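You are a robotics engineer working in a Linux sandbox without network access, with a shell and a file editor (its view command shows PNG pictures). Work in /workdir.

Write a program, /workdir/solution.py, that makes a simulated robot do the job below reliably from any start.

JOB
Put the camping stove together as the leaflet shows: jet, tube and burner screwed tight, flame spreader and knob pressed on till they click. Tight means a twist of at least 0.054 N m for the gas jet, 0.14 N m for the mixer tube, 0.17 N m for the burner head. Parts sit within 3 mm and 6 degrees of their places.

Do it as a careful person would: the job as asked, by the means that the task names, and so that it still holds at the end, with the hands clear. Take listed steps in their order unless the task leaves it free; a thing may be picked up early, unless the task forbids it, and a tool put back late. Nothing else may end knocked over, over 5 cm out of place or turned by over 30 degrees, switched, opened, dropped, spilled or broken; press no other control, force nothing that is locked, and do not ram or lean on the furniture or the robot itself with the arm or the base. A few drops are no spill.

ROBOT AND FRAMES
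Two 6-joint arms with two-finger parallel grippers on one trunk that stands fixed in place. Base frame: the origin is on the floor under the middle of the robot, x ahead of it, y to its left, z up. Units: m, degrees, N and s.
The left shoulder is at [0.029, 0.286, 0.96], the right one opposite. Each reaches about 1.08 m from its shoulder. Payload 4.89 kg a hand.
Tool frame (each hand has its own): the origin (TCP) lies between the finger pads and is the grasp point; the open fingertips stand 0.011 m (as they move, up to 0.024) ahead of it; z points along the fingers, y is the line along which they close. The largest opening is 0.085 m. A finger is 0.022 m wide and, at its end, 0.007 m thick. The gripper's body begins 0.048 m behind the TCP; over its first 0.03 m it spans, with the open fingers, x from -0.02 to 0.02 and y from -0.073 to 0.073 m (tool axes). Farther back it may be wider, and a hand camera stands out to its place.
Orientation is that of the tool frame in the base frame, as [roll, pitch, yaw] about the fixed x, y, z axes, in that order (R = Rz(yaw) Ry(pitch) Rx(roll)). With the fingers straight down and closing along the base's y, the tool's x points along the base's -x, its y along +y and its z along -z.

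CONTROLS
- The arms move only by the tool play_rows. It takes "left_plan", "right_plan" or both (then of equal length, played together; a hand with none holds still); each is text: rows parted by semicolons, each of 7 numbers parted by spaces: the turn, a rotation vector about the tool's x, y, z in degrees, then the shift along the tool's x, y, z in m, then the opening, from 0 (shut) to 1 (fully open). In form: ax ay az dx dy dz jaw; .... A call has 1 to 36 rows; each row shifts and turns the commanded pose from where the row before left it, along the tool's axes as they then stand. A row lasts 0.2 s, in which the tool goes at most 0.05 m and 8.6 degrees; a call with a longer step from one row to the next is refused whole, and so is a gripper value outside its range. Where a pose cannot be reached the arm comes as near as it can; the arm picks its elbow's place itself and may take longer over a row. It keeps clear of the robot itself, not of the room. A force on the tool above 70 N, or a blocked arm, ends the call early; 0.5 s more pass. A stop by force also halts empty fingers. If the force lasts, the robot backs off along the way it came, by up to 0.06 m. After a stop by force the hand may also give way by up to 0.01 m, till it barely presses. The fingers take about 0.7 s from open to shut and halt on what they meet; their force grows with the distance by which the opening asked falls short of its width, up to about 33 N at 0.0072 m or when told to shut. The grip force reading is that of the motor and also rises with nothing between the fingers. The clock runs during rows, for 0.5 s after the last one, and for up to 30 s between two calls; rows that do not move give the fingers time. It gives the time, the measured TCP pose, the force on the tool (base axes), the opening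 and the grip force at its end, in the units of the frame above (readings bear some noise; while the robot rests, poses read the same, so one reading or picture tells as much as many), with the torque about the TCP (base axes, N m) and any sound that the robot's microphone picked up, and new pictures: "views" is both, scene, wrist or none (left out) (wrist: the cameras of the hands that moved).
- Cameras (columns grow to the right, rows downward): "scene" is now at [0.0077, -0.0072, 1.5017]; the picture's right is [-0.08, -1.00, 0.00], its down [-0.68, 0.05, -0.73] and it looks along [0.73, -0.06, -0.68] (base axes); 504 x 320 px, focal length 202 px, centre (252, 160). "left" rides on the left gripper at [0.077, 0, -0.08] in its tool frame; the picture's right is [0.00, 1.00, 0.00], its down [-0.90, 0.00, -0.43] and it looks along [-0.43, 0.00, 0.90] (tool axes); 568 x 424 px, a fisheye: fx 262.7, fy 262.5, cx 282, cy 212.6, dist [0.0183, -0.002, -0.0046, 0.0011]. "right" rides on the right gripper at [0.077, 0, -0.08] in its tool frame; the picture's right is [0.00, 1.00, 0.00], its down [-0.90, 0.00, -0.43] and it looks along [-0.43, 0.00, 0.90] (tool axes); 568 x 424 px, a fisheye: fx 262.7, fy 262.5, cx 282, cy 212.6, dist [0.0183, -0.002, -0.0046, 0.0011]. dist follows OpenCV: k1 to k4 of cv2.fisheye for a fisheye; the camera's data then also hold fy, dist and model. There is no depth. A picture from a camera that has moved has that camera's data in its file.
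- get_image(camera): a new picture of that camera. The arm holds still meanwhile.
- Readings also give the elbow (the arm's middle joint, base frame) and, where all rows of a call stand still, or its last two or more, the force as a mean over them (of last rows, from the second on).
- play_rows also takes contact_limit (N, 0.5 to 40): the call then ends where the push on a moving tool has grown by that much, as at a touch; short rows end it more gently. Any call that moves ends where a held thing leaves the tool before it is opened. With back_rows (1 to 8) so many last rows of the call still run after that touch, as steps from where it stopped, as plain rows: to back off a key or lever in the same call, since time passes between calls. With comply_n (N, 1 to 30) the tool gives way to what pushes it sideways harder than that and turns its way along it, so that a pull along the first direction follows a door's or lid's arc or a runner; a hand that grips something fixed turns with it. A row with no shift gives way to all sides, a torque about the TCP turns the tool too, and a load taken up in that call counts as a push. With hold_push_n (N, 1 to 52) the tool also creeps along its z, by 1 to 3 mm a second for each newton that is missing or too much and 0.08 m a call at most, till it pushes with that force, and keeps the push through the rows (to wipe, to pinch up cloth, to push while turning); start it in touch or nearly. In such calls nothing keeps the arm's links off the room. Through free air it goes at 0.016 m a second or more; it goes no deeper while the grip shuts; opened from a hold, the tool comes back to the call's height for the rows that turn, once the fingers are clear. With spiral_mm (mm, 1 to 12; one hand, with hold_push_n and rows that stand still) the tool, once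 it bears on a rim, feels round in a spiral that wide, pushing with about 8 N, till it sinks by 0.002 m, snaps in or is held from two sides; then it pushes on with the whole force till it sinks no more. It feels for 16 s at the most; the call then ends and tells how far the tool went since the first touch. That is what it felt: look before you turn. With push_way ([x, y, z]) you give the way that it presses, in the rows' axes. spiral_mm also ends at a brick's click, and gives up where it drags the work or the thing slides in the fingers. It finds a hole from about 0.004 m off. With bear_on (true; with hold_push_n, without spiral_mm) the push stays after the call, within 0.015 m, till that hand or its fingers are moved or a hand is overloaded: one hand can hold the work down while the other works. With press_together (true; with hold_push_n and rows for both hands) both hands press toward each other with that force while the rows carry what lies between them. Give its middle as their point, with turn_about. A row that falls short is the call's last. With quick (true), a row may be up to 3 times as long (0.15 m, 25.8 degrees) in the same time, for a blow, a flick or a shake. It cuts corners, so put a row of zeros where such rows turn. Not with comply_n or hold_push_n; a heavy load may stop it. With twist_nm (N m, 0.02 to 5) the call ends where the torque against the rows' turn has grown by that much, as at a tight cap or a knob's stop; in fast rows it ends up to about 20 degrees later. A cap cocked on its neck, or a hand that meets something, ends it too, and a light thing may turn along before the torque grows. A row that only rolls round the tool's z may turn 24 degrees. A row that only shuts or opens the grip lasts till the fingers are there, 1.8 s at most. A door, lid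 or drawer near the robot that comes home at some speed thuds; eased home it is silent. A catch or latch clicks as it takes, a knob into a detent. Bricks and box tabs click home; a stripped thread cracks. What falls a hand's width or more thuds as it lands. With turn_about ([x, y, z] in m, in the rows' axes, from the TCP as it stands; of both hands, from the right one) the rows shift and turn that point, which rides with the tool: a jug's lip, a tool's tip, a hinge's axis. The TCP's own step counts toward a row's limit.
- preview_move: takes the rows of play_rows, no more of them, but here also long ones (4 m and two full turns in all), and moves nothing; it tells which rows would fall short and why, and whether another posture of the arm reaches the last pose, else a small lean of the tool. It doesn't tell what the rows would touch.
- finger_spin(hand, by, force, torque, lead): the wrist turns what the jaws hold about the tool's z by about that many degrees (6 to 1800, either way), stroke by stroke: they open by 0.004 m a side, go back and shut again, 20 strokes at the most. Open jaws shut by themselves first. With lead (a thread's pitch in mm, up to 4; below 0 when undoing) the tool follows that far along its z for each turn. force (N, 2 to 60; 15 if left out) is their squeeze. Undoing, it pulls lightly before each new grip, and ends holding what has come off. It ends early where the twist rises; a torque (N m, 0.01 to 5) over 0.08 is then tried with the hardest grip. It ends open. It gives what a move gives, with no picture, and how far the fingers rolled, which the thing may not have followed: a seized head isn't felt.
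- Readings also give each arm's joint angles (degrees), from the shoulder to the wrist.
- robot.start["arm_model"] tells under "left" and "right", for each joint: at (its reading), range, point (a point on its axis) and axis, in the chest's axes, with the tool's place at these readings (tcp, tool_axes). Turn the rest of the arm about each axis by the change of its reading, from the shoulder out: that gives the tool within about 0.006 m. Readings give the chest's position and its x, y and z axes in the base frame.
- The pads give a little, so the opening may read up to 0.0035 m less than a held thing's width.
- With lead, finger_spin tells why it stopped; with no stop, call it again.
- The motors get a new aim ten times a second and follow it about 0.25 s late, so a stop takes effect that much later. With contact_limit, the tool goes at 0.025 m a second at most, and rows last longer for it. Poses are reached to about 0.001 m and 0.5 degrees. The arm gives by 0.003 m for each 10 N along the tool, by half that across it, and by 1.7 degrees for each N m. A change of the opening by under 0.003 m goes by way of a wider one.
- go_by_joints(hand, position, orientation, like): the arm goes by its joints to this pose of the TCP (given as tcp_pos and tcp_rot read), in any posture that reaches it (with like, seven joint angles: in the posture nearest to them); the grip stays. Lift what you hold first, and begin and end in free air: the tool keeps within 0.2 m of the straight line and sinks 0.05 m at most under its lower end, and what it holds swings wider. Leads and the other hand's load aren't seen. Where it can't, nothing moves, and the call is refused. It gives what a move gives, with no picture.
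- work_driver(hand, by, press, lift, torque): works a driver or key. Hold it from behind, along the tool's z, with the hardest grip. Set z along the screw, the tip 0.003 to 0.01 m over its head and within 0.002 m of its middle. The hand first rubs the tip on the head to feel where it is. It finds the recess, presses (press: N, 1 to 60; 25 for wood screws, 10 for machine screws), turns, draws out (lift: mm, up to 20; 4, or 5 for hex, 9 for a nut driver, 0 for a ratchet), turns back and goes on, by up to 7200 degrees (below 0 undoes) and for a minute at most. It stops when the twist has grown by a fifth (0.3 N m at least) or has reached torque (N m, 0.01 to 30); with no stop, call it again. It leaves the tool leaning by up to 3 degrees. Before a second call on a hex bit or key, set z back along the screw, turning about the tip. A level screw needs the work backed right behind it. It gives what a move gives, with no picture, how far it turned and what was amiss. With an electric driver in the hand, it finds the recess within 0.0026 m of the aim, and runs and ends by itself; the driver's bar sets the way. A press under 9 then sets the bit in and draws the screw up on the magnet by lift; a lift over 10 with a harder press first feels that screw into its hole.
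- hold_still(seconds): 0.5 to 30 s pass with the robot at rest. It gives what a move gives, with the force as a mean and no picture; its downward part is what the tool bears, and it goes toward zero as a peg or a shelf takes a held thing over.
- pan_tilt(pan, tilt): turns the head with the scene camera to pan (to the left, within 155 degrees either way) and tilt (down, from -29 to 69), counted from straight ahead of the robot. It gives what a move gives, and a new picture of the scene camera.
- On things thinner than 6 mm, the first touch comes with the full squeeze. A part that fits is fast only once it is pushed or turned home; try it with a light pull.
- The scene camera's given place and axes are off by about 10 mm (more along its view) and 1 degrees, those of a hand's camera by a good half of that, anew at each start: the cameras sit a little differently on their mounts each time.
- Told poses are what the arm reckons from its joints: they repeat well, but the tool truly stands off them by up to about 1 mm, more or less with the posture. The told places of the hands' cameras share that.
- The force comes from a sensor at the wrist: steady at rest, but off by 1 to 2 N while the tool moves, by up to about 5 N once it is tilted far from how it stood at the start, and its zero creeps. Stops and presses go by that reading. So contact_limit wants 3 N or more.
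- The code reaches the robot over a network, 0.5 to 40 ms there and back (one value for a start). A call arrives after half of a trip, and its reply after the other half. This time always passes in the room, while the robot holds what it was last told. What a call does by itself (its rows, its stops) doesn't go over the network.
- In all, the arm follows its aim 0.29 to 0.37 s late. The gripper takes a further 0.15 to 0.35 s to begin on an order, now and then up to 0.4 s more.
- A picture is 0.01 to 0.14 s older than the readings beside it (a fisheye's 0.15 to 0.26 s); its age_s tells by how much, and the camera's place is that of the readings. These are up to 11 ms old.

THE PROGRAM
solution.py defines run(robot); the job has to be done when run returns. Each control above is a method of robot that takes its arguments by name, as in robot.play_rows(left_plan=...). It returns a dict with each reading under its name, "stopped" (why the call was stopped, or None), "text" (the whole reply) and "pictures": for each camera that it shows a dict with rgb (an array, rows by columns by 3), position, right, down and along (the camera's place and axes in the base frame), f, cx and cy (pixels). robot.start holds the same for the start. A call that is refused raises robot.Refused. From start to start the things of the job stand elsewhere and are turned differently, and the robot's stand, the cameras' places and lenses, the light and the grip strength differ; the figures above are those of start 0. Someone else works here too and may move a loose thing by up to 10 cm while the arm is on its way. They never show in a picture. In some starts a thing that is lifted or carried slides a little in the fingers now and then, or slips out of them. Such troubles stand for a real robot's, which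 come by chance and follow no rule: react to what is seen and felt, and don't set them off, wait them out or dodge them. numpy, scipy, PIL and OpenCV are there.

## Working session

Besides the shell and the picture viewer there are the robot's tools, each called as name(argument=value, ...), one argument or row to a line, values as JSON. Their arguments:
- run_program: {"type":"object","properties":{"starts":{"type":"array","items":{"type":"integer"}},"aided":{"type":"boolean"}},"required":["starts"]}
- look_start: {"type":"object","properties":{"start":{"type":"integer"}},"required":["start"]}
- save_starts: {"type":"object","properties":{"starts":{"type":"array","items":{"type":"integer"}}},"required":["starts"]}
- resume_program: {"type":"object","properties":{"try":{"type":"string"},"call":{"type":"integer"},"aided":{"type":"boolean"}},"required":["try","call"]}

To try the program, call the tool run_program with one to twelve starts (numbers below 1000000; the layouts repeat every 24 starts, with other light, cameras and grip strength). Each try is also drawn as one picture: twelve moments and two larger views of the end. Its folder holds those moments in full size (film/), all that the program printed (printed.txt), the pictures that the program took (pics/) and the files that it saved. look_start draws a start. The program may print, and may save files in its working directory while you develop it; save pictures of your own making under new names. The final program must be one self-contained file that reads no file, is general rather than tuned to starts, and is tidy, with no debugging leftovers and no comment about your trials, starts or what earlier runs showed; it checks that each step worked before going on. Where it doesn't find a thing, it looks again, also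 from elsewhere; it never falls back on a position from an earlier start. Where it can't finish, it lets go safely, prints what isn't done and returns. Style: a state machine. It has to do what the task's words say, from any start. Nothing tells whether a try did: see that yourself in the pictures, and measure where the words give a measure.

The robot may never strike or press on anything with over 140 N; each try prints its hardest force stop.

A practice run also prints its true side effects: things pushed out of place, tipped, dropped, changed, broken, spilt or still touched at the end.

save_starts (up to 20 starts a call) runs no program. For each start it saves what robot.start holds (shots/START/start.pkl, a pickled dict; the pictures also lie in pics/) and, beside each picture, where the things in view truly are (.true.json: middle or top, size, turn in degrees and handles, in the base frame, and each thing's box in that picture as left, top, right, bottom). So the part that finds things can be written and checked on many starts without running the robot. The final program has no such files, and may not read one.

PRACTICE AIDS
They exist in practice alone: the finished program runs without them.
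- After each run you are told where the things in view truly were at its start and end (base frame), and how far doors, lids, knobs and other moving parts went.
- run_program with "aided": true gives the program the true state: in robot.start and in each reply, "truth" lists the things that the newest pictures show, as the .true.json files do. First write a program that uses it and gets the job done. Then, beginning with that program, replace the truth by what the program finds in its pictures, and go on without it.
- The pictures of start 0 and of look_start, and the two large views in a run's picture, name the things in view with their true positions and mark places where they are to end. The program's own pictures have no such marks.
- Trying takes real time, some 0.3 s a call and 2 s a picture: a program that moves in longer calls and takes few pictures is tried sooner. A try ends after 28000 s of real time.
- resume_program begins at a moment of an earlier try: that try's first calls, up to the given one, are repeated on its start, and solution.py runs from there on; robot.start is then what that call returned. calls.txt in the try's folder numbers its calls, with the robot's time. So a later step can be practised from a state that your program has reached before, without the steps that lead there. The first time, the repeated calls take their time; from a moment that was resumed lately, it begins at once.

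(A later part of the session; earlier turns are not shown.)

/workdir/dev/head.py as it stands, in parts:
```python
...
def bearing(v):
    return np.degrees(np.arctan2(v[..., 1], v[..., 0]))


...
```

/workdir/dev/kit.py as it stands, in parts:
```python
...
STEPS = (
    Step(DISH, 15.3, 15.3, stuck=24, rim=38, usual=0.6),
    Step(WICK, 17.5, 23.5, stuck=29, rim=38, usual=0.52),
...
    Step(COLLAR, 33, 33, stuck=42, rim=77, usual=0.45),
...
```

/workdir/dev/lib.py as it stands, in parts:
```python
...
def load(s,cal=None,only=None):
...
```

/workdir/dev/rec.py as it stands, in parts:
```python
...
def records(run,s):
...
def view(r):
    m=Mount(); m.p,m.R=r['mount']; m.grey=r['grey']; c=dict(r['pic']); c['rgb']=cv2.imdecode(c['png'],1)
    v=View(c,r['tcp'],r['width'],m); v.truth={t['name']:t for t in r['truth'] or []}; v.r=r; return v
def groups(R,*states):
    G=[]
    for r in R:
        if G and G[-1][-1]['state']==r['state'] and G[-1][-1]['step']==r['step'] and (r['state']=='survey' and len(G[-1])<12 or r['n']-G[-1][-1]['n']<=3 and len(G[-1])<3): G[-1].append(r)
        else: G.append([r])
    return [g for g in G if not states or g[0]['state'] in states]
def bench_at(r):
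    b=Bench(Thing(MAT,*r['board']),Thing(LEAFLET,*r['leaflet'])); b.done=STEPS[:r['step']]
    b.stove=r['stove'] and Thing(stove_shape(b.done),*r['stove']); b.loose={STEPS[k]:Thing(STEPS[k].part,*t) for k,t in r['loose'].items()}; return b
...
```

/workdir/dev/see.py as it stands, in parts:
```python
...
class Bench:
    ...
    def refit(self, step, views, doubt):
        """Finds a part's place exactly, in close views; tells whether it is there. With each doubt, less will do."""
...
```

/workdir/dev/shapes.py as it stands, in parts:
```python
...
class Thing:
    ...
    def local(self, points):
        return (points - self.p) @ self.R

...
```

```bash
cd /workdir/dev; cat kit.py motion.py; cat debug.py
```

```text
# ---------------------------------------------------------------- the gripper and the kit (drawn in mm)

FULL_OPENING = 0.0852


def finger_reach(width):
    """How far the fingertips stand ahead of the TCP at this opening."""
    return np.sqrt(0.05715 ** 2 - (width / 2 - 0.0053) ** 2) - 0.0324


@cache
def gripper_pieces(opening):
    """Two fingers and their two linkages, at an opening in mm."""
    half, tip = opening / 2, finger_reach(opening * MM) / MM
    finger = [(half, tip), (half + 7, tip), (half + 13, tip - 8), (half + 13, tip - 38), (half, tip - 38)]
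    links = [(half - 2, tip - 34), (half + 32, tip - 42), (half + 32, tip - 58), (55, -80), (0, -80), (0, -60)]
    flat = np.array([[0, 0, 1], [1, 0, 0], [0, 1, 0]])
    return [Shape(Slab(np.multiply(outline, (side, 1)), -thick, thick, turn=flat))
            for outline, thick in ((finger, 11), (links, 19.5)) for side in (1, -1)]


WRIST = Shape(rod(39, -190, -100), Slab(box(-31, 31, -37, 37), -100, -79),
              Slab(box(30, 100, -18, 18), -125, -84), Slab(box(-55, -30, -25, 25), -123, -83))
OPEN_FINGERS = Wire([(np.multiply(a, (1, side, 1)), np.multiply(b, (1, side, 1))) for side in (1, -1) for a, b in [
    ((11, 40, 7.8), (11, 48, 7.8)), ((11, 44.1, 6), (11, 44.1, -22)), ((11, 49.1, 6), (11, 49.1, 1)),
    ((-11, 42.9, 5), (-11, 42.9, -22)), ((7, 42.6, 10.6), (-7, 42.6, 10.6))]], 0.5)

BOARD_THICKNESS, BOARD_HALF, MAT_HALF = 0.011, np.array([0.13, 0.25]), np.array([0.126, 0.246])
MAT_CORNERS = lifted(np.array(box(-1, 1, -1, 1)) * MAT_HALF / MM, 0)
MAT = Wire(zip(MAT_CORNERS, np.roll(MAT_CORNERS, -1, axis=0)), 4)
PEGS = Shape(ring(2.6, 7.1, 0, 11.2, at=(0, 205, 0)), rod(6.9, 0, 8.2, at=(0, 130, 0)),
             rod(6.9, 0, 8.2, at=(-75, -110, 0)), ring(2.7, 8.1, 0, 11.2, at=(-75, -175, 0)))
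HOLDER_PLACES = np.array([(45, -110, 0), (45, -162, 0), (45, -214, 0)])
HOLDERS = Shape(*[Slab(box(-9.8, 9.8, -5.8, 5.8), 0, 17.3, box(-6.6, 6.6, -2, 2), at=at) for at in HOLDER_PLACES])
LEAFLET = Shape(Slab([(-3, 0), (193, 0), (193, 265), (170, 265), (-3, 6)], -220, 220, turn=spin(90, 'x')))
BASE = Shape(
    Spun([(0, 0), (24.9, 0), (24.9, 14.7), (9.6, 15), (9.6, 29), (7.2, 31.5), (7.2, 37.6), (3.1, 37.6), (3.1, 28),
          (0, 28)]),
    *[Slab(box(15, 75.7, -8.6, 8.6), 3.3, 9.8, turn=spin(a)) for a in (0, 120, 240)],
    *[Slab(box(48.2, 67.8, -5.7, 5.7), 9, 30.7, box(51.6, 64.4, -1.6, 1.6), turn=spin(a)) for a in (0, 120, 240)],
    rod(4.7, 20, 72, at=(0, 0, 10), turn=spin(-90, 'y')), Slab(box(-87.1, -68.8, -9, 9), 2, 18),
    rod(4.1, 5, 30, at=(-78, 0, 10), turn=spin(90, 'x')), rod(2.6, 17, 34, at=(-78, 0, 0)))


class Part(Shape):
    """A part of the stove, standing on the origin.

    The pads take it `by` its sides, edges or ends, at `width` less `squeeze`, between the heights of `band`.
    `usual` is the score that a good picture of it earns, and `lying` the tilt at which it rests on its side.
    """

    def __init__(self, name, material, solid, width, band, usual, lying=90, squeeze=7.5, by='sides'):
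        super().__init__(solid)
        self.name, self.material, self.usual, self.lying, self.by = name, material, usual, lying, by
        self.round = isinstance(solid, Spun)
        self.width, self.band, self.squeeze = width * MM, np.array(band) * MM, squeeze * MM
        self.outline = solid.outlines[0] * MM
        self.radius, self.height = self.outline.max(axis=0)
        self.middle = self.height / 2 * UP
        self.span = np.linalg.norm(self.outline - (0, self.height / 2), axis=1).max()

    def drop(self, axes):
        """How far the lowest point lies under the middle, for these directions of the axis."""
        r, z = self.outline.T
        return np.max(np.hypot(axes[..., :1], axes[..., 1:2]) * r - axes[..., 2:] * (z - self.height / 2), axis=-1)

    def posed(self, middle, axis):
        return Thing(self, middle - self.height / 2 * axis, axes_along(axis))

    @cached_property
    def endwise(self):
        """The same part, taken by its ends."""
        part = copy(self)
        part.by, part.width = 'ends', self.height
        return part


DISH = Part('priming dish', 'brass',
            Spun([(10.35, 0.3), (23.9, 0.8), (24.1, 8.6), (21.85, 8.6), (22.1, 1.6), (10.35, 1.9)]),
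            width=48, band=(1.5, 8.6), usual=0.75, lying=75)
WICK = Part('wick ring', 'white', ring(10.4, 18.2, 0, 9), width=36.6, band=(1.5, 9), usual=0.72, squeeze=5)
JET = Part('gas jet', 'brass',
           Spun([(0, 0.5), (2.8, 0.5), (2.8, 6), (6.4, 6), (6.4, 15), (3.6, 16.5), (3, 18), (0, 18.5)]),
           width=12.6, band=(7, 15.5), usual=0.5)
TUBE = Part('mixer tube', 'steel',
            Spun([(7.8, 0), (14, 0), (14, 2.8), (10.85, 2.8), (10.9, 30.6), (7.9, 34.5), (7.3, 45.7), (4.85, 45.7),
                  (4.85, 29), (7.8, 25)]),
            width=22, band=(16, 30), usual=0.37, lying=96)
COLLAR = Part('air collar', 'red', Spun([(11.25, 0.4), (14.5, 0), (14.5, 13), (11.25, 12.6)]),
              width=29.6, band=(3, 13), usual=0.78)
GUARD = Part('wind guard', 'black',
             Spun([(8.4, 0.4), (16, 0.6), (23, 3.3), (28.7, 7.7), (28.7, 17.2), (27.3, 17.4), (27.3, 9), (21.5, 4.6),
                   (15, 2.1), (8.4, 1.1)]),
             width=57.2, band=(7.7, 17.2), usual=0.69, lying=65)
BURNER = Part('burner head', 'brass',
              Spun([(7, 0), (12, 0), (12.3, 7), (18.4, 15), (18.3, 29.3), (2.9, 28.6), (2.9, 20), (7, 12)]),
              width=37, band=(17, 29), usual=0.58)
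SPREADER = Part('flame spreader', 'steel',
                Spun([(0, 0), (2.6, 0), (2.6, 9), (5.5, 9), (5.5, 11.7), (15, 11.7), (15, 19.5), (0, 22)]),
                width=30, band=(11.7, 19.5), usual=0.45)
SPREADER_STEM = Shape(Spun([(0, 0), (2.6, 0), (2.6, 9), (5.5, 9), (5.5, 11.7), (0, 11.7)]))
KNOB = Part('valve knob', 'blue', Spun([(3, 1), (12.5, 1), (12.7, 15), (7, 17.2), (0, 17.7), (0, 11), (3, 11)]),
            width=25.4, band=(5, 15), usual=0.6)
PLATE = Slab([(-6, 0), (6, 0), (6, 77), (8, 83), (34, 99), (34, 108), (-10, 108), (-10, 25.5), (-6, 23)], -1.5, 1.5,
             turn=spin(90, 'x'))
SUPPORT = Part('pot support', 'steel', PLATE, width=3, band=(80, 106), usual=0.35)
FALLEN_SUPPORT = Part('pot support', 'steel', PLATE, width=16, band=(15, 65), usual=0.5, by='edges')


@dataclass(frozen=True)
class Step:
    """One step of the leaflet. Heights are those of the part's foot over the base's, in mm."""

    part: Part
    seat: float         # where it ends
    loose: float        # where it rests before it is screwed or pressed home
    stuck: float        # the lowest that it gets while it is off its place
    rim: float          # the highest that it may touch
    usual: float        # the score that a good picture of it earns there
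    twist: float = 0    # N m at which it counts as tight
    clicks: bool = False
    out: float = 0      # mm from the post ...
    way: float = 0      # ... in this direction

    def place(self, height):
        """The part in the base's frame."""
        return Thing(self.part, (self.out * heading(self.way) + height * UP) * MM, spin(self.way + 180))


THREAD_TURN = 1080
STEPS = (
    Step(DISH, 15.3, 15.3, stuck=24, rim=38, usual=0.6),
    Step(WICK, 17.5, 23.5, stuck=29, rim=38, usual=0.52),
    Step(JET, 32, 34, stuck=37.6, rim=38, usual=0.26, twist=0.054),
    Step(TUBE, 30, 33, stuck=40, rim=51, usual=0.29, twist=0.14),
    Step(COLLAR, 33, 33, stuck=42, rim=77, usual=0.45),
    Step(GUARD, 62.5, 63.5, stuck=72, rim=80, usual=0.62),
    Step(BURNER, 64.3, 67, stuck=73, rim=78, usual=0.58, twist=0.17),
    Step(SPREADER, 85, 86, stuck=92, rim=95, usual=0.5, clicks=True),
    Step(KNOB, 23, 24, stuck=32, rim=35, usual=0.55, clicks=True, out=78, way=180),
    *(Step(SUPPORT, 11, 11, stuck=26, rim=36, usual=0.32, out=58, way=way) for way in (0, 120, 240)))


@cache
def stove_shape(steps):
    """The base with these steps done. Parts that keep some play lend no edges."""
    solids = {step: step.part.solids[0].placed(step.place(step.seat)) for step in steps}
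    return Shape(*BASE.solids, *(solids[step] for step in steps if step.twist),
                 covers=[solids[step] for step in steps if not step.twist])


# ---------------------------------------------------------------- arms

def within_a_row(a, b, step):
    return np.linalg.norm(turn_of(a.R.T @ b.R)) < 8.3 and np.linalg.norm(b.p - a.p) < step


class Arm:
    """One arm: what it can reach, its moves in the base frame, and its camera."""

    UPPER_AND_FOREARM, WRIST_LINK, WRIST_TO_TCP, WRIST_OFFSET = 0.8168, 0.1002, 0.2419, 0.134
    MOST_ROLL = 173

    def __init__(self, robot, name):
        self.robot, self.name, self.mount = robot, name, Mount()
        self.sign = 1 if name == 'left' else -1
        self.shoulder = np.add(robot.start['chest position'], robot.start['arm_model'][name]['point'][0])
        self.home = self.posed(np.array([0.47, 0.39 * self.sign, 1.0]), -UP, 0)
        self.reply = robot.start
        self.clicked = False        # whether a click was heard since the last part was picked
        self.offset = np.zeros(3)   # from where the arm reckons its tool to where it is
        self.opening, self.aim = FULL_OPENING, self.pose()

    def read(self, what):
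        return np.array(self.reply[f'{self.name}_{what}'])

    def listen(self, reply):
        self.clicked |= any('heard' in line and 'snap' in line for line in reply['text'].split('\n'))
        return reply

    def pose(self):
        R = Rotation.from_euler('xyz', self.read('tcp_rot'), degrees=True).as_matrix()
        return pose(self.read('tcp_pos') + self.offset, R)

    def wrist(self, p, z):
        """The wrist's middle, the heading of the plane in which the arm folds, and the way of the link between."""
        middle = p - self.WRIST_TO_TCP * z
        out = middle - self.shoulder
        aside = np.arcsin(np.minimum(self.WRIST_OFFSET / np.hypot(out[..., 0], out[..., 1]), 1))
        plane = bearing(out) + self.sign * np.degrees(aside)
        return middle, plane, unit(np.cross(z, heading(plane + 90)))

    def wrist_joints(self, at):
        """The three joints of the wrist; the last is at the forearm's end."""
        middle, plane, link = self.wrist(at.p, at.axis)
        knee = middle - self.WRIST_LINK * link
        return np.array([middle, knee, knee + self.sign * self.WRIST_OFFSET * heading(plane + 90)])

    def slack(self, at):
        """How much farther the arm could stretch at a pose."""
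        middle, plane, link = self.wrist(at.p, at.axis)
        out = middle - self.WRIST_LINK * link - self.shoulder
        return self.UPPER_AND_FOREARM - np.hypot(dot(out, heading(plane)), out[..., 2])

    def roll(self, at):
        link = self.wrist(at.p, at.axis)[2]
        return np.degrees(np.arctan2(dot(at.R[..., 1], link), -dot(at.R[..., 0], link)))

    def posed(self, p, z, roll):
        """The pose with the TCP at p, the fingers along z and the wrist at this roll."""
        link, angle = self.wrist(p, z)[2], np.radians(roll)[..., None]
        x = -np.cos(angle) * link - np.sin(angle) * np.cross(z, link)
        z = np.broadcast_to(z, x.shape)
        return pose(np.broadcast_to(p, x.shape), np.stack([x, np.cross(z, x), z], axis=-1))

    def between(self, start, end, share):
        return self.posed(start.p + (end.p - start.p) * share, unit(start.axis + (end.axis - start.axis) * share),
                          self.roll(start) + (self.roll(end) - self.roll(start)) * share)

    def line(self, start, end, step):
        """Poses from start to end that are no more than a row apart."""
        turn = abs(self.roll(end) - self.roll(start)) + angle_between(start.axis, end.axis)
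        count = max(int(np.linalg.norm(end.p - start.p) / step + turn / 12), 1)
        while True:
            poses = [self.between(start, end, k / count) for k in range(count + 1)]
            if all(within_a_row(a, b, 1.2 * step) for a, b in zip(poses, poses[1:])):
                return poses[1:]
            count += 1

    def follow(self, poses, rest=1, opening=None, **options):
        """Steps through close poses, perhaps opening on the way; tells whether a touch or a twist stopped it."""
        rows = []
        for count, at in enumerate([*poses, *[None] * rest]):
            self.opening = opening if opening and count >= len(poses) // 3 else self.opening
            step = self.aim.see(at or self.aim)
            jaw = np.clip(self.opening / FULL_OPENING, 0, 1)
            rows.append(' '.join(f'{value:.6f}' for value in (*turn_of(step.R), *step.p, jaw)))
            self.aim = at or self.aim
        for first in range(0, len(rows), 36):
            plan = {self.name + '_plan': ';'.join(rows[first:first + 36])}
            self.reply = self.listen(self.robot.play_rows(**plan, **options))
            remarks = [words for words in ('out of reach', 'leant on') if words in self.reply['text']]
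            stopped = self.reply['stopped'] or ', '.join(remarks)
            if stopped:
                self.aim = self.pose()
                if 'as was asked' not in stopped and 'amount asked' not in stopped:
                    raise Trouble(f'{self.name} arm: {stopped}')
                return True
        if np.linalg.norm(self.pose().p - self.aim.p) > 0.002:
            self.aim = self.pose()
        return False

    def move(self, goal, step=0.035, **options):
        return self.follow(self.line(self.aim, goal, step), **options)

    def settle(self, goal, point=np.zeros(3)):
        """Goes to a pose, and mends the aim till a point of the tool is just over its place."""
        self.move(goal, step=0.008, rest=2)
        for _ in range(3):
            miss = goal.world(point) - self.pose().world(point)
            if np.linalg.norm(miss[:2]) < 0.3 * MM:
                break
            self.follow([self.aim.moved(0.8 * miss)], rest=2)

    def feel(self, goal, force=5):
        """Creeps to a pose, or till it touches something."""
        self.move(goal, step=0.004, rest=0, contact_limit=force)

    def swing(self, degrees, centre, rest=0, **options):
        """Carries the tool clockwise round an upright line."""
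        count = int(abs(degrees) / 8.4) + 1
        poses = [self.aim.moved(turn=-UP * degrees * (k + 1) / count, about=centre) for k in range(count)]
        return self.follow(poses, rest, **options)

    def pushing(self, force):
        """The options that keep up a push straight down."""
        return dict(hold_push_n=force, push_way=list(-UP @ self.aim.R))

    def twist(self, centre):
        """The torque on the tool about an upright line, against a clockwise turn."""
        return (self.read('wrist_torque') + np.cross(self.pose().p - centre, self.read('wrist_force')))[2]

    def grip(self, opening):
        self.opening = opening
        self.follow([])

    def holds(self, part):
        return self.opening + 1.2 * MM < self.read('width') < part.width + 3 * MM

    def release(self, opening, pressed):
        """Eases off a push, and opens."""
        self.follow([self.aim.moved(pressed * UP)], rest=0)
        self.grip(opening)
        self.aim = self.pose()

    def look(self):
        picture = self.listen(self.robot.get_image(camera=self.name))['pictures'][self.name]
        return View(picture, self.pose().p, float(self.read('width')), self.mount)

    def look_round(self, rolls):
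        views = []
        for roll in rolls:
            turn = roll - self.roll(self.aim)
            count = int(abs(turn) / 22) + 1
            self.follow([self.aim.moved(turn=self.aim.axis * turn * (k + 1) / count) for k in range(count)], rest=3)
            views.append(self.look())
        return views


def first_sight(views, arms):
    """Finds the board, and by it how the cameras sit and how far each arm is off; gives the bench."""
    board = find_board(views)
    if not board:
        raise Trouble('the board is not to be seen')
    leeway = {board: [0.03, 0.03, 1e-4, FIXED, FIXED, 0.1], **{arm.mount: [0.012] * 6 for arm in arms}}
    adjust(leeway, [(view, board, False) for view in views], (30, 20, 12, 8, 5, 3))
    for view in views:
        view.unmask()
    own = {arm: [view for view in views if view.mount is arm.mount] for arm in arms}
    mats = {arm: calibrate(own[arm], board) for arm in arms}
    yaw = np.mean([bearing(mat.R[:, 0]) for mat in mats.values()])
    board = Thing(MAT, np.mean([mat.p for mat in mats.values()], axis=0), spin(yaw))
    for arm in arms:
        arm.offset = board.p - mats[arm].p
        for hand in (arm.aim, *(view.hand for view in own[arm])):
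            hand.p = hand.p + arm.offset
    return Bench(board, find_leaflet(views, board))


import pickle, time, traceback, os, resource
np.set_printoptions(precision=2, suppress=True, linewidth=220)
LOG=open('log.txt','w')
def log(*a):
    print(*a,file=LOG,flush=True)
KNOWN=('time_s','left_','right_','chest','head pan','left joints','right joints','stopped')
TRUTH={}; ALLSUP=[]; REC=[]; NOW={'state':'','job':None,'n':0,'pics':0}
def note(r):
    for t in r.get('truth') or []:
        if t['name']=='pot support':
            ALLSUP.append(t)
            j=NOW['job']
            if j and j.bench and len(j.bench.done)<len(STEPS) and (m:=(j.arm.pose().carry(j.held) if j.held else j.bench.loose.get(j.step))):
                if t is not min((x for x in r['truth'] if x['name']=='pot support'),key=lambda x:np.linalg.norm(x['centre']-m.middle)): continue
        TRUTH[t['name']]=t
class Spy:
    def __init__(s,robot):
        s.r=robot; s.start=robot.start; s.Refused=robot.Refused; note(robot.start)
    def __getattr__(s,name):
        def f(**kw):
            try: r=getattr(s.r,name)(**kw)
            except s.Refused as e: log('REFUSED',name,e,kw); raise
            NOW['n']+=1; note(r); NOW['last']=r
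            h='left' if 'left_plan' in kw or kw.get('hand')=='left' else 'right' if 'right_plan' in kw or kw.get('hand')=='right' else None
            if h and name!='preview_move':
                o=' '.join(f'{k[:4]}={v:.3g}' for k,v in kw.items() if not k.endswith('plan') and k!='push_way')
                ex=' | '.join(l for l in r['text'].split('\n') if not l.startswith(KNOWN+('hardest','stops so')))
                j=lambda k:','.join(str(v) for v in r[h+'_'+k])
                log(f"  #{NOW['n']} {h[0].upper()} {r['time_s']} n{kw[h+'_plan'].count(';')+1} {o} p={j('tcp_pos')} r={j('tcp_rot')} F={j('wrist_force')} Tz={r[h+'_wrist_torque'][2]} w={r[h+'_width']}",(r['stopped'] or '').replace('the force on the tool changed by as much as was asked','TOUCH').split(';')[0][:110],ex[:200])
            return r
        return f
def pr(t): return t and (t.p.copy(),t.R.copy())
def _state(name):
    f=getattr(Job,name)
    def g(s):
        NOW.update(state=name,job=s); t0=time.process_time()
        log(f"@{name} #{NOW['n']} {s.step.part.name if s.bench and len(s.bench.done)<len(STEPS) else ''} {s.arm.name}")
        try: return f(s)
        except Exception as e: log('TROUBLE',name,e,'' if isinstance(e,Trouble) else traceback.format_exc()); raise
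        finally:
            if time.process_time()-t0>8: log(f'  cpu {time.process_time()-t0:.0f}')
    g.__name__=name; setattr(Job,name,g)
for _n in 'begin survey choose inspect drag pick set_down insert check screw press recover finish'.split(): _state(_n)
def _after(owner,name,tell):
    f=owner[name] if isinstance(owner,dict) else getattr(owner,name)
    def g(*a,**k):
        r=f(*a,**k)
        try: tell(r,*a,**k)
        except Exception: log(traceback.format_exc())
        return r
    owner.__setitem__(name,g) if isinstance(owner,dict) else setattr(owner,name,g)
def tilt(t): return round(float(angle_between(t.axis,UP)))
def _look(v,arm):
    j=NOW['job']; b=j.bench; c=dict(NOW['last']['pictures'][arm.name]); c['png']=cv2.imencode('.png',c.pop('rgb'),[cv2.IMWRITE_PNG_COMPRESSION,1])[1]
    REC.append(dict(n=NOW['n'],state=NOW['state'],hand=arm.name,pic=c,tcp=v.hand.p.copy(),width=v.width,mount=pr(arm.mount),grey=arm.mount.grey,truth=NOW['last'].get('truth'),held=pr(j.held),
        step=b and len(b.done),board=b and pr(b.board),stove=b and pr(b.stove),loose=b and {STEPS.index(k):pr(t) for k,t in b.loose.items()},nsteps=len(STEPS),leaflet=b and pr(b.fixtures[0])))
    with open('views.pkl','ab') as f: pickle.dump(REC.pop(),f)
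_after(Arm,'look',_look)
def _plan(m,s,arms,roughly=False):
    log('  plan'+' rough'*roughly, m and f"{m.arm.name} c{m.cost:.1f} tilt {180-tilt(m.pick.at)}/{180-tilt(m.put.at)} roll {m.arm.roll(m.pick.at):.0f}/{m.arm.roll(m.put.at):.0f} open {m.pick.opening*1000:.0f}/{m.put.opening*1000:.0f} held {m.pick.at.see(m.pick.thing).p*1000} to {m.socket.way if m.socket else ('down',m.put.thing.p*1000,tilt(m.put.thing))}")
_after(Job,'plan',_plan)
def _refit(r,b,step,views,doubt):
    t=b.loose[step]; log('  refit',r,t.middle*1000,'tilt',tilt(t),'score %.2f'%(score(t,views,b.board)/t.shape.usual),'sh %.2f'%fitted(t,views,[1e-5]*6,(2,))[1],TRUTH.get(t.shape.name) and (TRUTH[t.shape.name]['centre'],TRUTH[t.shape.name]['tilt']))
_after(Bench,'refit',_refit)
_after(Bench,'fit_stove',lambda r,b,sights,reach=0:log('  stove',b.stove.p*1000,'yaw %.1f'%bearing(b.stove.R[:,0]),'share %.2f'%fitted(b.stove,sights[-1][1],[1e-5]*6,(2,))[1],TRUTH.get('stove base') and (TRUTH['stove base']['centre'],TRUTH['stove base']['yaw'])))
_after(Bench,'find_parts',lambda r,b,views,st:log('  found',b.board.p*1000,' '.join(f'{k.part.name[-4:]}{np.int32(t.middle*1000)}t{tilt(t)}' for k,t in b.loose.items() if k.part.round)))
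_after(Bench,'find_supports',lambda r,b,views:log('  supports',' '.join(f'{np.int32(t.middle*1000)}t{tilt(t)}y{bearing(t.R[:,0]):.0f}' for k,t in b.loose.items()),sorted({(*t['centre'],t['tilt']) for t in ALLSUP[-12:]})))
_after(Bench,'still_there',lambda r,b,t,v:log('  still',r,'%.2f'%(score(t,[v],b.board)/t.shape.usual),'shown %.2f'%v.shows(t.skin(3*MM)).mean()))
_after(Bench,'is_seated',lambda r,b,step,h,v,d:log('  seated',r,TRUTH.get(step.part.name) and [TRUTH[step.part.name][k] for k in('centre','tilt','foot_top_z')]))
_after(globals(),'in_hand',lambda r,h,v:r is h or log('  SLID',(r.p-h.p)*1000,turn_of(r.R@h.R.T),'now',v[-1].hand.carry(r).world(np.array([0,0,0]) +(r.shape.middle if r.shape.round else [.012,0,.054]))*1000,tilt(v[-1].hand.carry(r)),TRUTH.get(r.shape.name) and [TRUTH[r.shape.name][k] for k in('centre','tilt')]))
_after(Job,'lower',lambda r,s,put,rise,offset=0,aimed=0:log('  LOWER',s.held.shape.name,'offset',offset*1000,'miss',(s.arm.pose().carry(s.held).p-put.thing.p)*1000,'push',r,'aimed %.1f'%(aimed*1000)))
_after(globals(),'plan_strokes',lambda r,*a:log('  strokes',r and (r[0].name,180-tilt(r[1].at),round(float(r[0].roll(r[1].at))),r[2],r[1].opening)))
def run(robot):
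    t0=time.time()
    try: Job(Spy(robot)).run()
    except Exception: log(traceback.format_exc()); raise
    finally: log('END',NOW['n'],'calls',round(time.time()-t0),'s real',round(time.process_time()),'cpu',resource.getrusage(0).ru_maxrss//1024,'MB')
```

```bash
cd /workdir/dev; cat head.py shapes.py; cat rec.py lib.py ed.py; cat e13.py
```

```text
"""Puts the camping stove together: finds each part with the hands' cameras, fits it by touch and checks it."""
from copy import copy
from dataclasses import dataclass, replace
from functools import cache, cached_property
from itertools import product

import cv2
import numpy as np
from scipy.spatial.transform import Rotation

MM = 0.001
UP = np.array([0.0, 0.0, 1.0])


class Trouble(Exception):
    """A step went otherwise than planned."""


def unit(v):
    return v / np.maximum(np.linalg.norm(v, axis=-1, keepdims=True), 1e-12)


def dot(a, b):
    return np.sum(a * b, axis=-1)


def ramp(value, low, high):
    return np.clip((value - low) / (high - low), 0, 1)


def best_of(scored):
    return max(scored, key=lambda entry: entry[0], default=(-np.inf, None))


def heading(degrees):
    angle = np.radians(degrees)
    return np.stack([np.cos(angle), np.sin(angle), 0 * angle], axis=-1)


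def bearing(v):
    return np.degrees(np.arctan2(v[..., 1], v[..., 0]))


def angle_between(a, b):
    return np.degrees(np.arccos(np.clip(dot(a, b), -1, 1)))


def spin(degrees, about='z'):
    return Rotation.from_rotvec(np.multiply.outer(degrees, np.eye(3)['xyz'.index(about)]), degrees=True).as_matrix()


def turn_of(R):
    return Rotation.from_matrix(R).as_rotvec(degrees=True)


def axes_along(z):
    """Axes whose z points this way."""
    x = unit(np.cross(z, (0.6, 0.64, 0.48)))
    return np.column_stack([x, np.cross(z, x), z])


def disc(radius):
    return cv2.getStructuringElement(cv2.MORPH_ELLIPSE, (2 * radius + 1,) * 2)


# ---------------------------------------------------------------- shapes

RASTER = 0.1


def along(a, b, gap):
    """Evenly spread points between a and b."""
    count = max(int(round(np.linalg.norm(np.subtract(b, a)) / gap)), 1)
    return a + np.outer((np.arange(count) + 0.5) / count, np.subtract(b, a))


def box(x0, x1, y0, y1):
    return [(x0, y0), (x1, y0), (x1, y1), (x0, y1)]


def lifted(flat, z):
    return np.column_stack([flat, np.broadcast_to(z, len(flat))])


class Solid:
    """A body made from a flat outline, set at a place in its shape. Lengths are in mm."""

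    def __init__(self, outlines, at, turn):
        self.outlines = [np.array(outline, float) for outline in outlines]
        self.at, self.turn = np.array(at, float), np.eye(3) if turn is None else turn
        self.sides = [(a, b) for o in self.outlines for a, b in zip(o, np.roll(o, -1, axis=0))]
        self.corner = self.outlines[0].min(axis=0) - 1
        size = ((self.outlines[0].max(axis=0) + 1 - self.corner) / RASTER).astype(int)
        drawing = np.zeros(size[::-1], np.uint8)
        cv2.fillPoly(drawing, [np.int32((o - self.corner) / RASTER) for o in self.outlines], 1)
        self.core = cv2.erode(drawing, np.ones((5, 5))).T > 0

    def placed(self, where):
        solid = copy(self)
        solid.at, solid.turn = where.world(self.at * MM) / MM, where.R @ self.turn
        return solid

    def within(self, u, v):
        i = np.clip((u - self.corner[0]) / RASTER, 0, self.core.shape[0] - 1).astype(int)
        j = np.clip((v - self.corner[1]) / RASTER, 0, self.core.shape[1] - 1).astype(int)
        return self.core[i, j]


class Spun(Solid):
    """A turned body, given by its section (radius, height)."""

    def __init__(self, section, at=(0, 0, 0), turn=None):
        super().__init__([section], at, turn)

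    def holds(self, p):
        return self.within(np.maximum(np.hypot(p[..., 0], p[..., 1]), 0.4), p[..., 2])

    @staticmethod
    def circle(r, z, gap):
        count = max(int(2 * np.pi * r / gap), 8)
        ring = np.exp(2j * np.pi * (np.arange(count) + 0.5) / count)
        x, y = ring.real, ring.imag
        return lifted(r * np.column_stack([x, y]), z), lifted(np.column_stack([-y, x]), 0)

    def edges(self, eye, gap):
        for (before, _), ((r, z), after) in zip(self.sides[-1:] + self.sides, self.sides):
            (dr, dz), length = unit(after - (r, z)), np.linalg.norm(after - (r, z))
            if r > 0 and unit((r, z) - before) @ (dr, dz) < 0.93:
                yield self.circle(r, z, gap)
            cosine = (r * dz + (eye[2] - z) * dr) / (dz * np.hypot(eye[0], eye[1]) + 1e-9)
            if abs(cosine) < 1 and max(r, after[0]) > 0 and length > gap / 2:
                for angle in bearing(eye) + np.degrees(np.arccos(cosine)) * np.array([1, -1]):
                    line = along((r, z), after, gap) @ [heading(angle), UP]
                    yield line, np.tile(dr * heading(angle) + dz * UP, (len(line), 1))

    def skin(self, gap):
        return np.vstack([self.circle(r, z, gap)[0] for a, b in self.sides for r, z in [a, *along(a, b, gap)]])


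class Slab(Solid):
    """A flat outline, perhaps with a hole, drawn out between two heights."""

    def __init__(self, outline, low, high, hole=None, at=(0, 0, 0), turn=None):
        super().__init__([outline] + ([hole] if hole else []), at, turn)
        self.low, self.high = low, high

    def holds(self, p):
        return self.within(p[..., 0], p[..., 1]) & (p[..., 2] > self.low + 0.2) & (p[..., 2] < self.high - 0.2)

    def edges(self, eye, gap):
        for a, b in self.sides:
            corners = np.array([(*b, self.low), (*a, self.low), (*a, self.high), (*b, self.high)])
            for start, end in zip(corners, corners[1:]):
                line = along(start, end, gap)
                yield line, np.tile(unit(end - start), (len(line), 1))

    def skin(self, gap):
        rim = np.vstack([[a, *along(a, b, gap)] for a, b in self.sides])
        stride = int(gap / RASTER)
        face = np.argwhere(self.core[::stride, ::stride]) * stride * RASTER + self.corner
        walls = [lifted(rim, z) for z in np.linspace(self.low, self.high, int((self.high - self.low) / gap) + 2)]
        return np.vstack(walls + [lifted(face, self.low), lifted(face, self.high)])


def rod(radius, low, high, **place):
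    return Spun([(0, low), (radius, low), (radius, high), (0, high)], **place)


def ring(inner, outer, low, high, **place):
    return Spun([(inner, low), (outer, low), (outer, high), (inner, high)], **place)


class Shape:
    """Solids joined into one body; `covers` take up room but lend no edges. It answers in metres."""

    RAY = np.concatenate([[0], np.arange(0.5, 12, 1), np.arange(12, 70, 1.7)])
    material = None

    def __init__(self, *solids, covers=()):
        self.solids, self.bulk = solids, (*solids, *covers)

    def holds(self, p):
        return np.any([s.holds((p / MM - s.at) @ s.turn) for s in self.bulk], axis=0)

    def hides(self, p, eye):
        return self.holds(p[:, None] + unit(eye - p)[:, None] * self.RAY[:, None] * MM).any(axis=1)

    def edges(self, eye, gap):
        """Points and directions of the edges that show from `eye`."""
        lines = [((p @ s.turn.T + s.at) * MM, t @ s.turn.T)
                 for s in self.solids for p, t in s.edges((eye / MM - s.at) @ s.turn, gap / MM)]
        points, tangents = map(np.vstack, zip(*lines))
        shown = ~self.hides(points, eye) & (np.abs(dot(unit(eye - points), tangents)) < 0.95)
        return points[shown], tangents[shown]

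    @cache
    def skin(self, gap):
        """Points all over the surface."""
        return np.vstack([(s.skin(gap / MM) @ s.turn.T + s.at) * MM for s in self.bulk])


class Wire:
    """Straight edges (mm) that always show."""

    def __init__(self, lines, gap):
        pieces = [(along(np.array(a, float), b, gap) * MM, unit(np.subtract(b, a))) for a, b in lines]
        self.points = np.vstack([p for p, _ in pieces])
        self.tangents = np.vstack([np.tile(t, (len(p), 1)) for p, t in pieces])

    def edges(self, eye, gap):
        return self.points, self.tangents


class Thing:
    """A shape at a place. Without a shape it is just a pose."""

    def __init__(self, shape, p=(0, 0, 0), R=np.eye(3)):
        self.shape, self.p, self.R = shape, np.array(p, float), R

    def __getitem__(self, index):
        """One or some of many poses."""
        return Thing(self.shape, self.p[index], self.R[index])

    @property
    def axis(self):
        return self.R[..., 2]

    @property
    def middle(self):
        return self.world(self.shape.middle)

    def world(self, points):
        return points @ self.R.T + self.p

    def local(self, points):
        return (points - self.p) @ self.R

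    def carry(self, thing):
        """Where a thing is whose place is given in this one's frame."""
        return Thing(thing.shape, self.world(thing.p), self.R @ thing.R)

    def see(self, thing):
        """A thing's place in this one's frame."""
        return Thing(thing.shape, self.local(thing.p), self.R.T @ thing.R)

    def moved(self, shift=0, turn=(0, 0, 0), about=None):
        """A copy, turned (degrees) about a point or its own origin, and shifted."""
        about, R = self.p if about is None else about, Rotation.from_rotvec(turn, degrees=True).as_matrix()
        return Thing(self.shape, about + R @ (self.p - about) + shift, R @ self.R)

    def skin(self, gap):
        return self.world(self.shape.skin(gap))


def pose(p, R):
    return Thing(None, p, R)
from lib import *
def records(run,s):
    out=[]
    with open(f'/workdir/runs/{run:03d}_start{s}/views.pkl','rb') as f:
        while True:
            try: out.append(pickle.load(f))
            except EOFError: break
    last={r['hand']:r for r in out if r['board']}
    for r in out:
        r['run']=(run,s)
        if not r['board'] and r['hand'] in last: r['mount'],r['grey']=last[r['hand']]['mount'],last[r['hand']]['grey']
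    return out
def view(r):
    m=Mount(); m.p,m.R=r['mount']; m.grey=r['grey']; c=dict(r['pic']); c['rgb']=cv2.imdecode(c['png'],1)
    v=View(c,r['tcp'],r['width'],m); v.truth={t['name']:t for t in r['truth'] or []}; v.r=r; return v
def groups(R,*states):
    G=[]
    for r in R:
        if G and G[-1][-1]['state']==r['state'] and G[-1][-1]['step']==r['step'] and (r['state']=='survey' and len(G[-1])<12 or r['n']-G[-1][-1]['n']<=3 and len(G[-1])<3): G[-1].append(r)
        else: G.append([r])
    return [g for g in G if not states or g[0]['state'] in states]
def bench_at(r):
    b=Bench(Thing(MAT,*r['board']),Thing(LEAFLET,*r['leaflet'])); b.done=STEPS[:r['step']]
    b.stove=r['stove'] and Thing(stove_shape(b.done),*r['stove']); b.loose={STEPS[k]:Thing(STEPS[k].part,*t) for k,t in r['loose'].items()}; return b
def held_of(r): return r['held'] and Thing(STEPS[r['step']].part,*r['held'])
def true_stove(V):
    for v in V:
        t=v.truth.get('stove base')
        if t: return np.array(t['centre'][:2])+.006*heading(t['yaw']+90)[:2],t['yaw']+90
RUNS=[(19,19)]+[(20,s) for s in(0,1,3,7,11,16)]
EXTRA=[]
def fallen(s,run=22):
    R=records(run,s); G={}
    for r in R: G.setdefault(r['state'],[]).append(r)
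    T=[eval(l) for l in open(f'/workdir/runs/{run:03d}_start{s}/log.txt') if l.startswith('{')]
    return G,T
import pickle,glob,sys,time
for _f in 'head shapes kit view see motion'.split()+[f for f in ('plan','job') if glob.glob(f'/workdir/dev/{f}.py')]:
    exec(compile(open(f'/workdir/dev/{_f}.py').read(),_f+'.py','exec'))
import cam
from cam import mosaic
np.set_printoptions(precision=2,suppress=True,linewidth=220)
def load(s,cal=None,only=None):
    d=cam.data(s); mounts={h:Mount() for h in('left','right')}
    if cal:
        for h,(p,R) in pickle.load(open(f'/workdir/dev/ref/{cal}{s}.pkl','rb'))['mounts'].items(): mounts[h].p,mounts[h].R=p,R; mounts[h].grey=pickle.load(open(f'/workdir/dev/ref/a{s}.pkl','rb'))['grey'][h]
    V=[]
    for c in d['shots']:
        if only and c['tag'] not in only: continue
        v=View(c,c['tcp'][0],round(c['width'],3),mounts[c['hand']]); v.tag=c['tag']; v.truth={t['name']:t for t in c['truth']}; v.name=c['hand']; V.append(v)
    return V,mounts,d['truth']
def overlay(v,things,centre,size,px=300,held=False,draw=True):
    centre=v.hand.world(centre) if held else np.array(centre)
    d=unit(centre-v.eye); ex=unit(np.cross(d,v.hand.R[:,0]*-1)); ey=np.cross(d,ex); D=np.linalg.norm(centre-v.eye)
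    g=(np.arange(px)+.5)/px*size-size/2
    P=centre+g[None,:,None]*ex+g[:,None,None]*ey
    m=(cv2.remap(v.rgb,v.project(P).astype(np.float32),None,cv2.INTER_CUBIC)/v.mount.grey.mean())[:,:,::-1]
    m=np.ascontiguousarray(np.clip(np.maximum(m,0)**.75*140,0,255).astype(np.uint8))
    for t in things if draw else []:
        W=t.world(t.shape.edges(t.local(v.mount.p if held else v.eye),size/px*5)[0])
        if held: W=v.hand.world(W)
        q=W-v.eye; q=q*(D/(q@d))[:,None]
        for x,y in np.c_[q@ex,q@ey]/size*px+px/2: cv2.circle(m,(int(x),int(y)),0,(255,0,255),-1); m[int(y):int(y)+2,int(x):int(x)+1]=(255,0,255) if 0<x<px and 0<y<px else m[int(y):int(y)+2,int(x):int(x)+1]
    return m
class Dims:
    """accumulates edge residuals per model element"""
    def __init__(s): s.g={}
    def add(s,v,t,held=False,reach=2):
        eye=t.local(v.mount.p if held else v.eye); gap=1.5*np.linalg.norm(eye)/262; L=[]
        if isinstance(t.shape,Wire):
            P,Tn=t.shape.points,t.shape.tangents; cut=np.where((np.linalg.norm(np.diff(P,axis=0),axis=1)>1.3*np.median(np.linalg.norm(np.diff(P,axis=0),axis=1)))|(np.abs(np.diff(Tn,axis=0)).sum(1)>.01))[0]+1
            for p,tn in zip(np.split(P,cut),np.split(Tn,cut)):
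                B=np.array([e for e in np.eye(3) if abs(e@tn[0])<.8][:2]); L.append((('line',tuple((p.mean(0)*1000).round(1)),'d'+''.join('xyz'[np.argmax(b)] for b in B)),p,tn,np.broadcast_to(B,(len(p),2,3))))
        else:
            for k,so in enumerate(t.shape.solids):
                for p,tn in so.edges((eye/MM-so.at)@so.turn,gap/MM):
                    if isinstance(so,Spun):
                        rad=unit(p*[1,1,0]); B=np.stack([rad,0*rad+UP],1); r=np.hypot(p[:,0],p[:,1])
                        if np.ptp(p[:,2])<1e-6 and np.ptp(r)<1e-6 and len(p)>=8: key=(k,'circ',round(r[0],2),round(p[0,2],2))
                        else: key=(k,'sil',round(r.mean(),2),round(p[:,2].mean(),2))
                    else:
                        n1=unit(np.cross(tn[0],UP)) if abs(tn[0,2])<.5 else np.array([1.,0,0]); n2=UP if abs(tn[0,2])<.5 else np.array([0,1.,0])
                        n1=n1*np.sign(n1[np.argmax(np.abs(n1))]); B=np.broadcast_to([n1,n2],(len(p),2,3)); key=(k,'line',tuple(p.mean(0).round(1).tolist()),'d'+'xyz'[np.argmax(np.abs(n1))]+'xyz'[np.argmax(n2)])
                    L.append((key,(p@so.turn.T+so.at)*MM,tn@so.turn.T,B@so.turn.T))
        keys=[l[0] for l in L]; ids=np.concatenate([[i]*len(l[1]) for i,l in enumerate(L)]); P,Tn,B=[np.concatenate([l[j] for l in L]) for j in(1,2,3)]
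        if not isinstance(t.shape,Wire):
            ok=~t.shape.hides(P,eye)&(np.abs(np.sum(unit(eye-P)*Tn,1))<.95); P,Tn,B,ids=P[ok],Tn[ok],B[ok],ids[ok]
        R=v.hand.R@t.R if held else t.R; W=v.hand.world(t.world(P)) if held else t.world(P)
        off,cl,sl=v.find_edges(W,Tn@R.T,reach,v.frame if held else v.free,t.shape is MAT); seen=sample(v.frame if held else v.free,v.project(W))>.99
        J=np.einsum('nkj,nj->nk',B,sl@R)*MM
        for i in np.unique(ids[seen]): m=(ids==i)&seen; s.g.setdefault(keys[i],[]).append(np.c_[J[m],off[m],cl[m]])
    def show(s,least=100,merge=lambda k:k):
        G={}
        for k,a in s.g.items(): G.setdefault(merge(k),[]).extend(a)
        for k in sorted(G,key=str):
            a=np.vstack(G[k]); x=np.zeros(2)
            if len(a)<least: continue
            for _ in range(15):
                w=a[:,3]/(1+((a[:,2]-a[:,:2]@x)/.6)**2)**2; H=a[:,:2].T*w@a[:,:2]; x=np.linalg.solve(H+np.eye(2)*w.sum()*.004,a[:,:2].T@(w*a[:,2]))
            print(str(k).replace('np.float64',''),'n',len(a),'d',x,'q',round(w.mean(),2))
def cal(s,name): return pickle.load(open(f'/workdir/dev/ref/{name}{s}.pkl','rb'))
def sub(f,*pairs):
    s=open(f).read()
    for a,b in zip(pairs[::2],pairs[1::2]):
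        assert s.count(a)==1,(f,a,s.count(a))
        s=s.replace(a,b)
    open(f,'w').write(s)
def between(f,a,b,new):
    s=open(f).read(); i=s.index(a); j=s.index(b,i) if b else len(s)
    open(f,'w').write(s[:i]+new+s[j:])

def run(robot):
    """forces the last-resort moves"""
    spy=Spy(robot); j=Job(spy); done=set(); plain=Job.plan
    def plan(s,arms,roughly=False):
        b=s.bench; st=s.step
        if len(b.done)>=9: s.setbacks=99; raise Trouble('enough')
        if not roughly and st.part.round:
            t=b.loose[st]; T=b.terrain(st); lying=30<angle_between(t.axis,UP)<170
            odd=lying or t.axis[2]<0 or st.part in (COLLAR,) 
            if odd and (st,'d') not in done and (m:=plan_drag(t,arms,T)):
                log('  FORCED drag',(m.put.thing.p-t.p)*1000,m.arm.name,m.cost)
                if m.arm is s.arm: done.add((st,'d'))
                return m
            if lying and (st,'e') not in done:
                sh=st.part.endwise; stands=[resting(sh,spot,sh.lying,w) for spot in free_spots(st.part,T,t.p,arms) for w in range(0,360,60)]
                if abs(angle_between(t.axis,UP)-sh.lying)<15 and (m:=plan_move(Thing(sh,t.p,t.R),stands,arms,T,s.arm)):
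                    log('  FORCED ends',m.put.thing.middle*1000,m.arm.name,m.cost)
                    if m.arm is s.arm: done.add((st,'e'))
                    return m
        return plain(s,arms,roughly)
    Job.plan=plan
    t0=time.time()
    try: j.run()
    except Exception: log(traceback.format_exc()); raise
    finally: log('END',NOW['n'],'calls',round(time.time()-t0),'s real',round(time.process_time()),'cpu',resource.getrusage(0).ru_maxrss//1024,'MB')
```

```bash
cd /workdir/dev; export OMP_NUM_THREADS=1 OPENBLAS_NUM_THREADS=1
for s in 7 8 14 18 21 22; do echo == $s; grep -E "FORCED|TROUBLE" ../runs/030_start$s/log.txt | cut -c1-110 | head -14; done
cat > g17.py <<'E'
from g8 import *
# layout 21: all inspect cases of the jet
C=[]
for d in sorted(glob.glob('/workdir/runs/0[123]*_start21')+glob.glob('/workdir/runs/0[123]*_start45')):
    run,s=map(int,os.path.basename(d).split('_start'))
    if not os.path.exists(d+'/views.pkl'): continue
    try: R=records(run,s); G=[g for g in groups(R,'inspect') if g[0]['step']==2 and len(g)==3]
    except Exception as e: print(d,e); continue
    for g in G[:2]:
        try:
            b=bench_at(g[0]); V=[view(r) for r in g]; step=STEPS[2]
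            ok=b.refit(step,V,0); t=b.loose[step]
        except Exception as e: print(d,e); continue
        tr=[v.truth.get('gas jet') for v in V if v.truth.get('gas jet')]
        print(run,s,g[0]['hand'],ok,t.middle*1000,'%.0f'%bearing(t.axis),'board',b.board.p*1000,'%.1f'%bearing(b.board.R[:,0]),'local',b.board.local(t.middle)*1000,tr and (tr[0]['centre'],tr[0]['yaw']))
        C.append(((run,s),{k:v for k,v in g[0].items() if k not in('pic','truth')},t.p,t.R))
pickle.dump(C,open('/tmp/j21all.pkl','wb'))
E
python g17.py; python - <<'E'
import json,glob
for f in sorted(glob.glob('/workdir/shots/21/pics/*.true.json'))[:1]:
    for t in (lambda d:d if isinstance(d,list) else d.get('things',d))(json.load(open(f))):
        print({k:v for k,v in t.items() if k in('name','centre','size','yaw','tilt')})
E
```

```text
== 7
TROUBLE inspect the wick ring is no longer where it was 
  FORCED drag [22.  0.  0.] left 0.00625589011157459
  FORCED ends [744.5  169.99 757.58] left -0.8697156852345428
  FORCED drag [ 0. 22.  0.] right 0.40835557243079545
  FORCED drag [ 0. 22.  0.] left 0.008202719050694043
  FORCED drag [ 0. 22.  0.] right 0.016498060755802003
TROUBLE choose enough 
== 8
TROUBLE pick left arm: stopped in row 5 (left hand): the held thing left the tool; the commanded pose is now t
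  FORCED drag [22.  0.  0.] left 0.4176555293411363
  FORCED drag [22.  0.  0.] right 0.015529234852838306
  FORCED ends [775.55 -20.04 769.65] left -0.9216048342605361
TROUBLE inspect the burner head is no longer where it was 
TROUBLE choose enough 
== 14
  FORCED drag [22.  0.  0.] left 0.0012821979012077648
  FORCED ends [694.77 219.89 758.13] left -0.3620473050196497
  FORCED drag [-15.56  15.56   0.  ] left 0.0013735506091360956
  FORCED drag [  5.69 -21.25   0.  ] right 0.0014166583212158123
TROUBLE choose enough 
== 18
TROUBLE inspect the priming dish is no longer where it was 
  FORCED drag [22.  0.  0.] left 0.07916644813162206
  FORCED ends [774.76 119.61 764.72] left -0.8057456286783681
TROUBLE pick left arm: stopped in row 5 (left hand): the held thing left the tool; the commanded pose is now t
TROUBLE recover the air collar is not in the hand 
TROUBLE choose the air collar is not to be seen 
TROUBLE choose the air collar is not to be seen 
TROUBLE choose the air collar is not to be seen 
TROUBLE choose the air collar is not to be seen 
TROUBLE choose the air collar is not to be seen 
== 21
  FORCED drag [-11.    19.05   0.  ] left 0.45040403849704735
TROUBLE inspect no headway with the gas jet 
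TROUBLE inspect no headway with the gas jet 
TROUBLE inspect no headway with the gas jet 
TROUBLE inspect no headway with the gas jet 
TROUBLE inspect no headway with the gas jet 
TROUBLE inspect no headway with the gas jet 
TROUBLE inspect no headway with the gas jet 
== 22
TROUBLE inspect the wick ring is no longer where it was 
  FORCED drag [22.  0.  0.] left 0.006675865583438824
  FORCED ends [744.15 170.24 765.32] left -0.7839232784002066
  FORCED drag [22.  0.  0.] left 0.003073654878980142
  FORCED ends [724.15  70.24 765.82] left -0.8515273150860007
TROUBLE choose enough 
25 45 left True [635.69  53.24 746.22] -19 board [775.5  -50.29 750.99] 0.0 local [-139.74  103.62   -4.78] ([0.635, 0.054, 0.746], -108.0)
25 45 right True [635.84  53.62 745.57] -15 board [775.5  -50.29 750.99] 0.0 local [-139.59  104.     -5.43] ([0.635, 0.054, 0.746], -108.0)
29 21 left True [635.49  54.35 745.38] -22 board [775.06 -49.71 751.59] 0.1 local [-139.4   104.28   -6.21] ([0.635, 0.054, 0.746], -108.0)
29 21 left True [635.57  54.11 746.25] -19 board [775.06 -49.71 751.59] 0.1 local [-139.33  104.05   -5.35] ([0.635, 0.054, 0.746], -108.0)
30 21 left True [635.44  54.21 746.27] -20 board [775.01 -49.51 751.71] 0.0 local [-139.48  103.83   -5.44] ([0.635, 0.054, 0.746], -108.0)
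30 21 left True [635.83  53.84 746.5 ] -21 board [775.01 -49.51 751.71] 0.0 local [-139.09  103.46   -5.21] ([0.635, 0.053, 0.746], -111.0)
{'name': 'pot support', 'centre': [0.832, -0.161, 0.805], 'size': [0.044, 0.003, 0.108], 'yaw': 180.0, 'tilt': 1}
{'name': 'pot support', 'centre': [0.832, -0.213, 0.805], 'size': [0.044, 0.003, 0.108], 'yaw': 180.0, 'tilt': 1}
{'name': 'pot support', 'centre': [0.832, -0.265, 0.805], 'size': [0.044, 0.003, 0.108], 'yaw': 180.0, 'tilt': 1}
{'name': 'priming dish', 'centre': [0.651, 0.268, 0.744], 'size': [0.048, 0.048, 0.009], 'yaw': 127.0, 'tilt': 0}
{'name': 'wick ring', 'centre': [0.741, 0.227, 0.745], 'size': [0.037, 0.037, 0.01], 'yaw': -132.0, 'tilt': 0}
{'name': 'air collar', 'centre': [0.861, 0.125, 0.758], 'size': [0.03, 0.03, 0.014], 'yaw': -78.0, 'tilt': 0}
{'name': 'wind guard', 'centre': [0.616, 0.136, 0.749], 'size': [0.058, 0.058, 0.018], 'yaw': 11.0, 'tilt': 0}
{'name': 'gas jet', 'centre': [0.635, 0.054, 0.746], 'size': [0.014, 0.012, 0.019], 'yaw': -108.0, 'tilt': 90}
{'name': 'mixer tube', 'centre': [0.805, 0.23, 0.763], 'size': [0.028, 0.028, 0.046], 'yaw': -77.0, 'tilt': 0}
{'name': 'burner head', 'centre': [0.686, -0.274, 0.766], 'size': [0.038, 0.038, 0.03], 'yaw': 63.0, 'tilt': 0}
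{'name': 'flame spreader', 'centre': [0.61, -0.234, 0.751], 'size': [0.03, 0.03, 0.022], 'yaw': -2.0, 'tilt': 0}
{'name': 'valve knob', 'centre': [0.617, -0.126, 0.749], 'size': [0.026, 0.026, 0.018], 'yaw': 18.0, 'tilt': 0}
{'name': 'stove base', 'centre': [0.774, -0.05, 0.77], 'size': [0.141, 0.164, 0.038], 'yaw': -90.0, 'tilt': 0}
{'name': 'stove kit board', 'centre': [0.775, -0.05, 0.754], 'size': [0.5, 0.26, 0.029], 'yaw': -90.0, 'tilt': 0}
```

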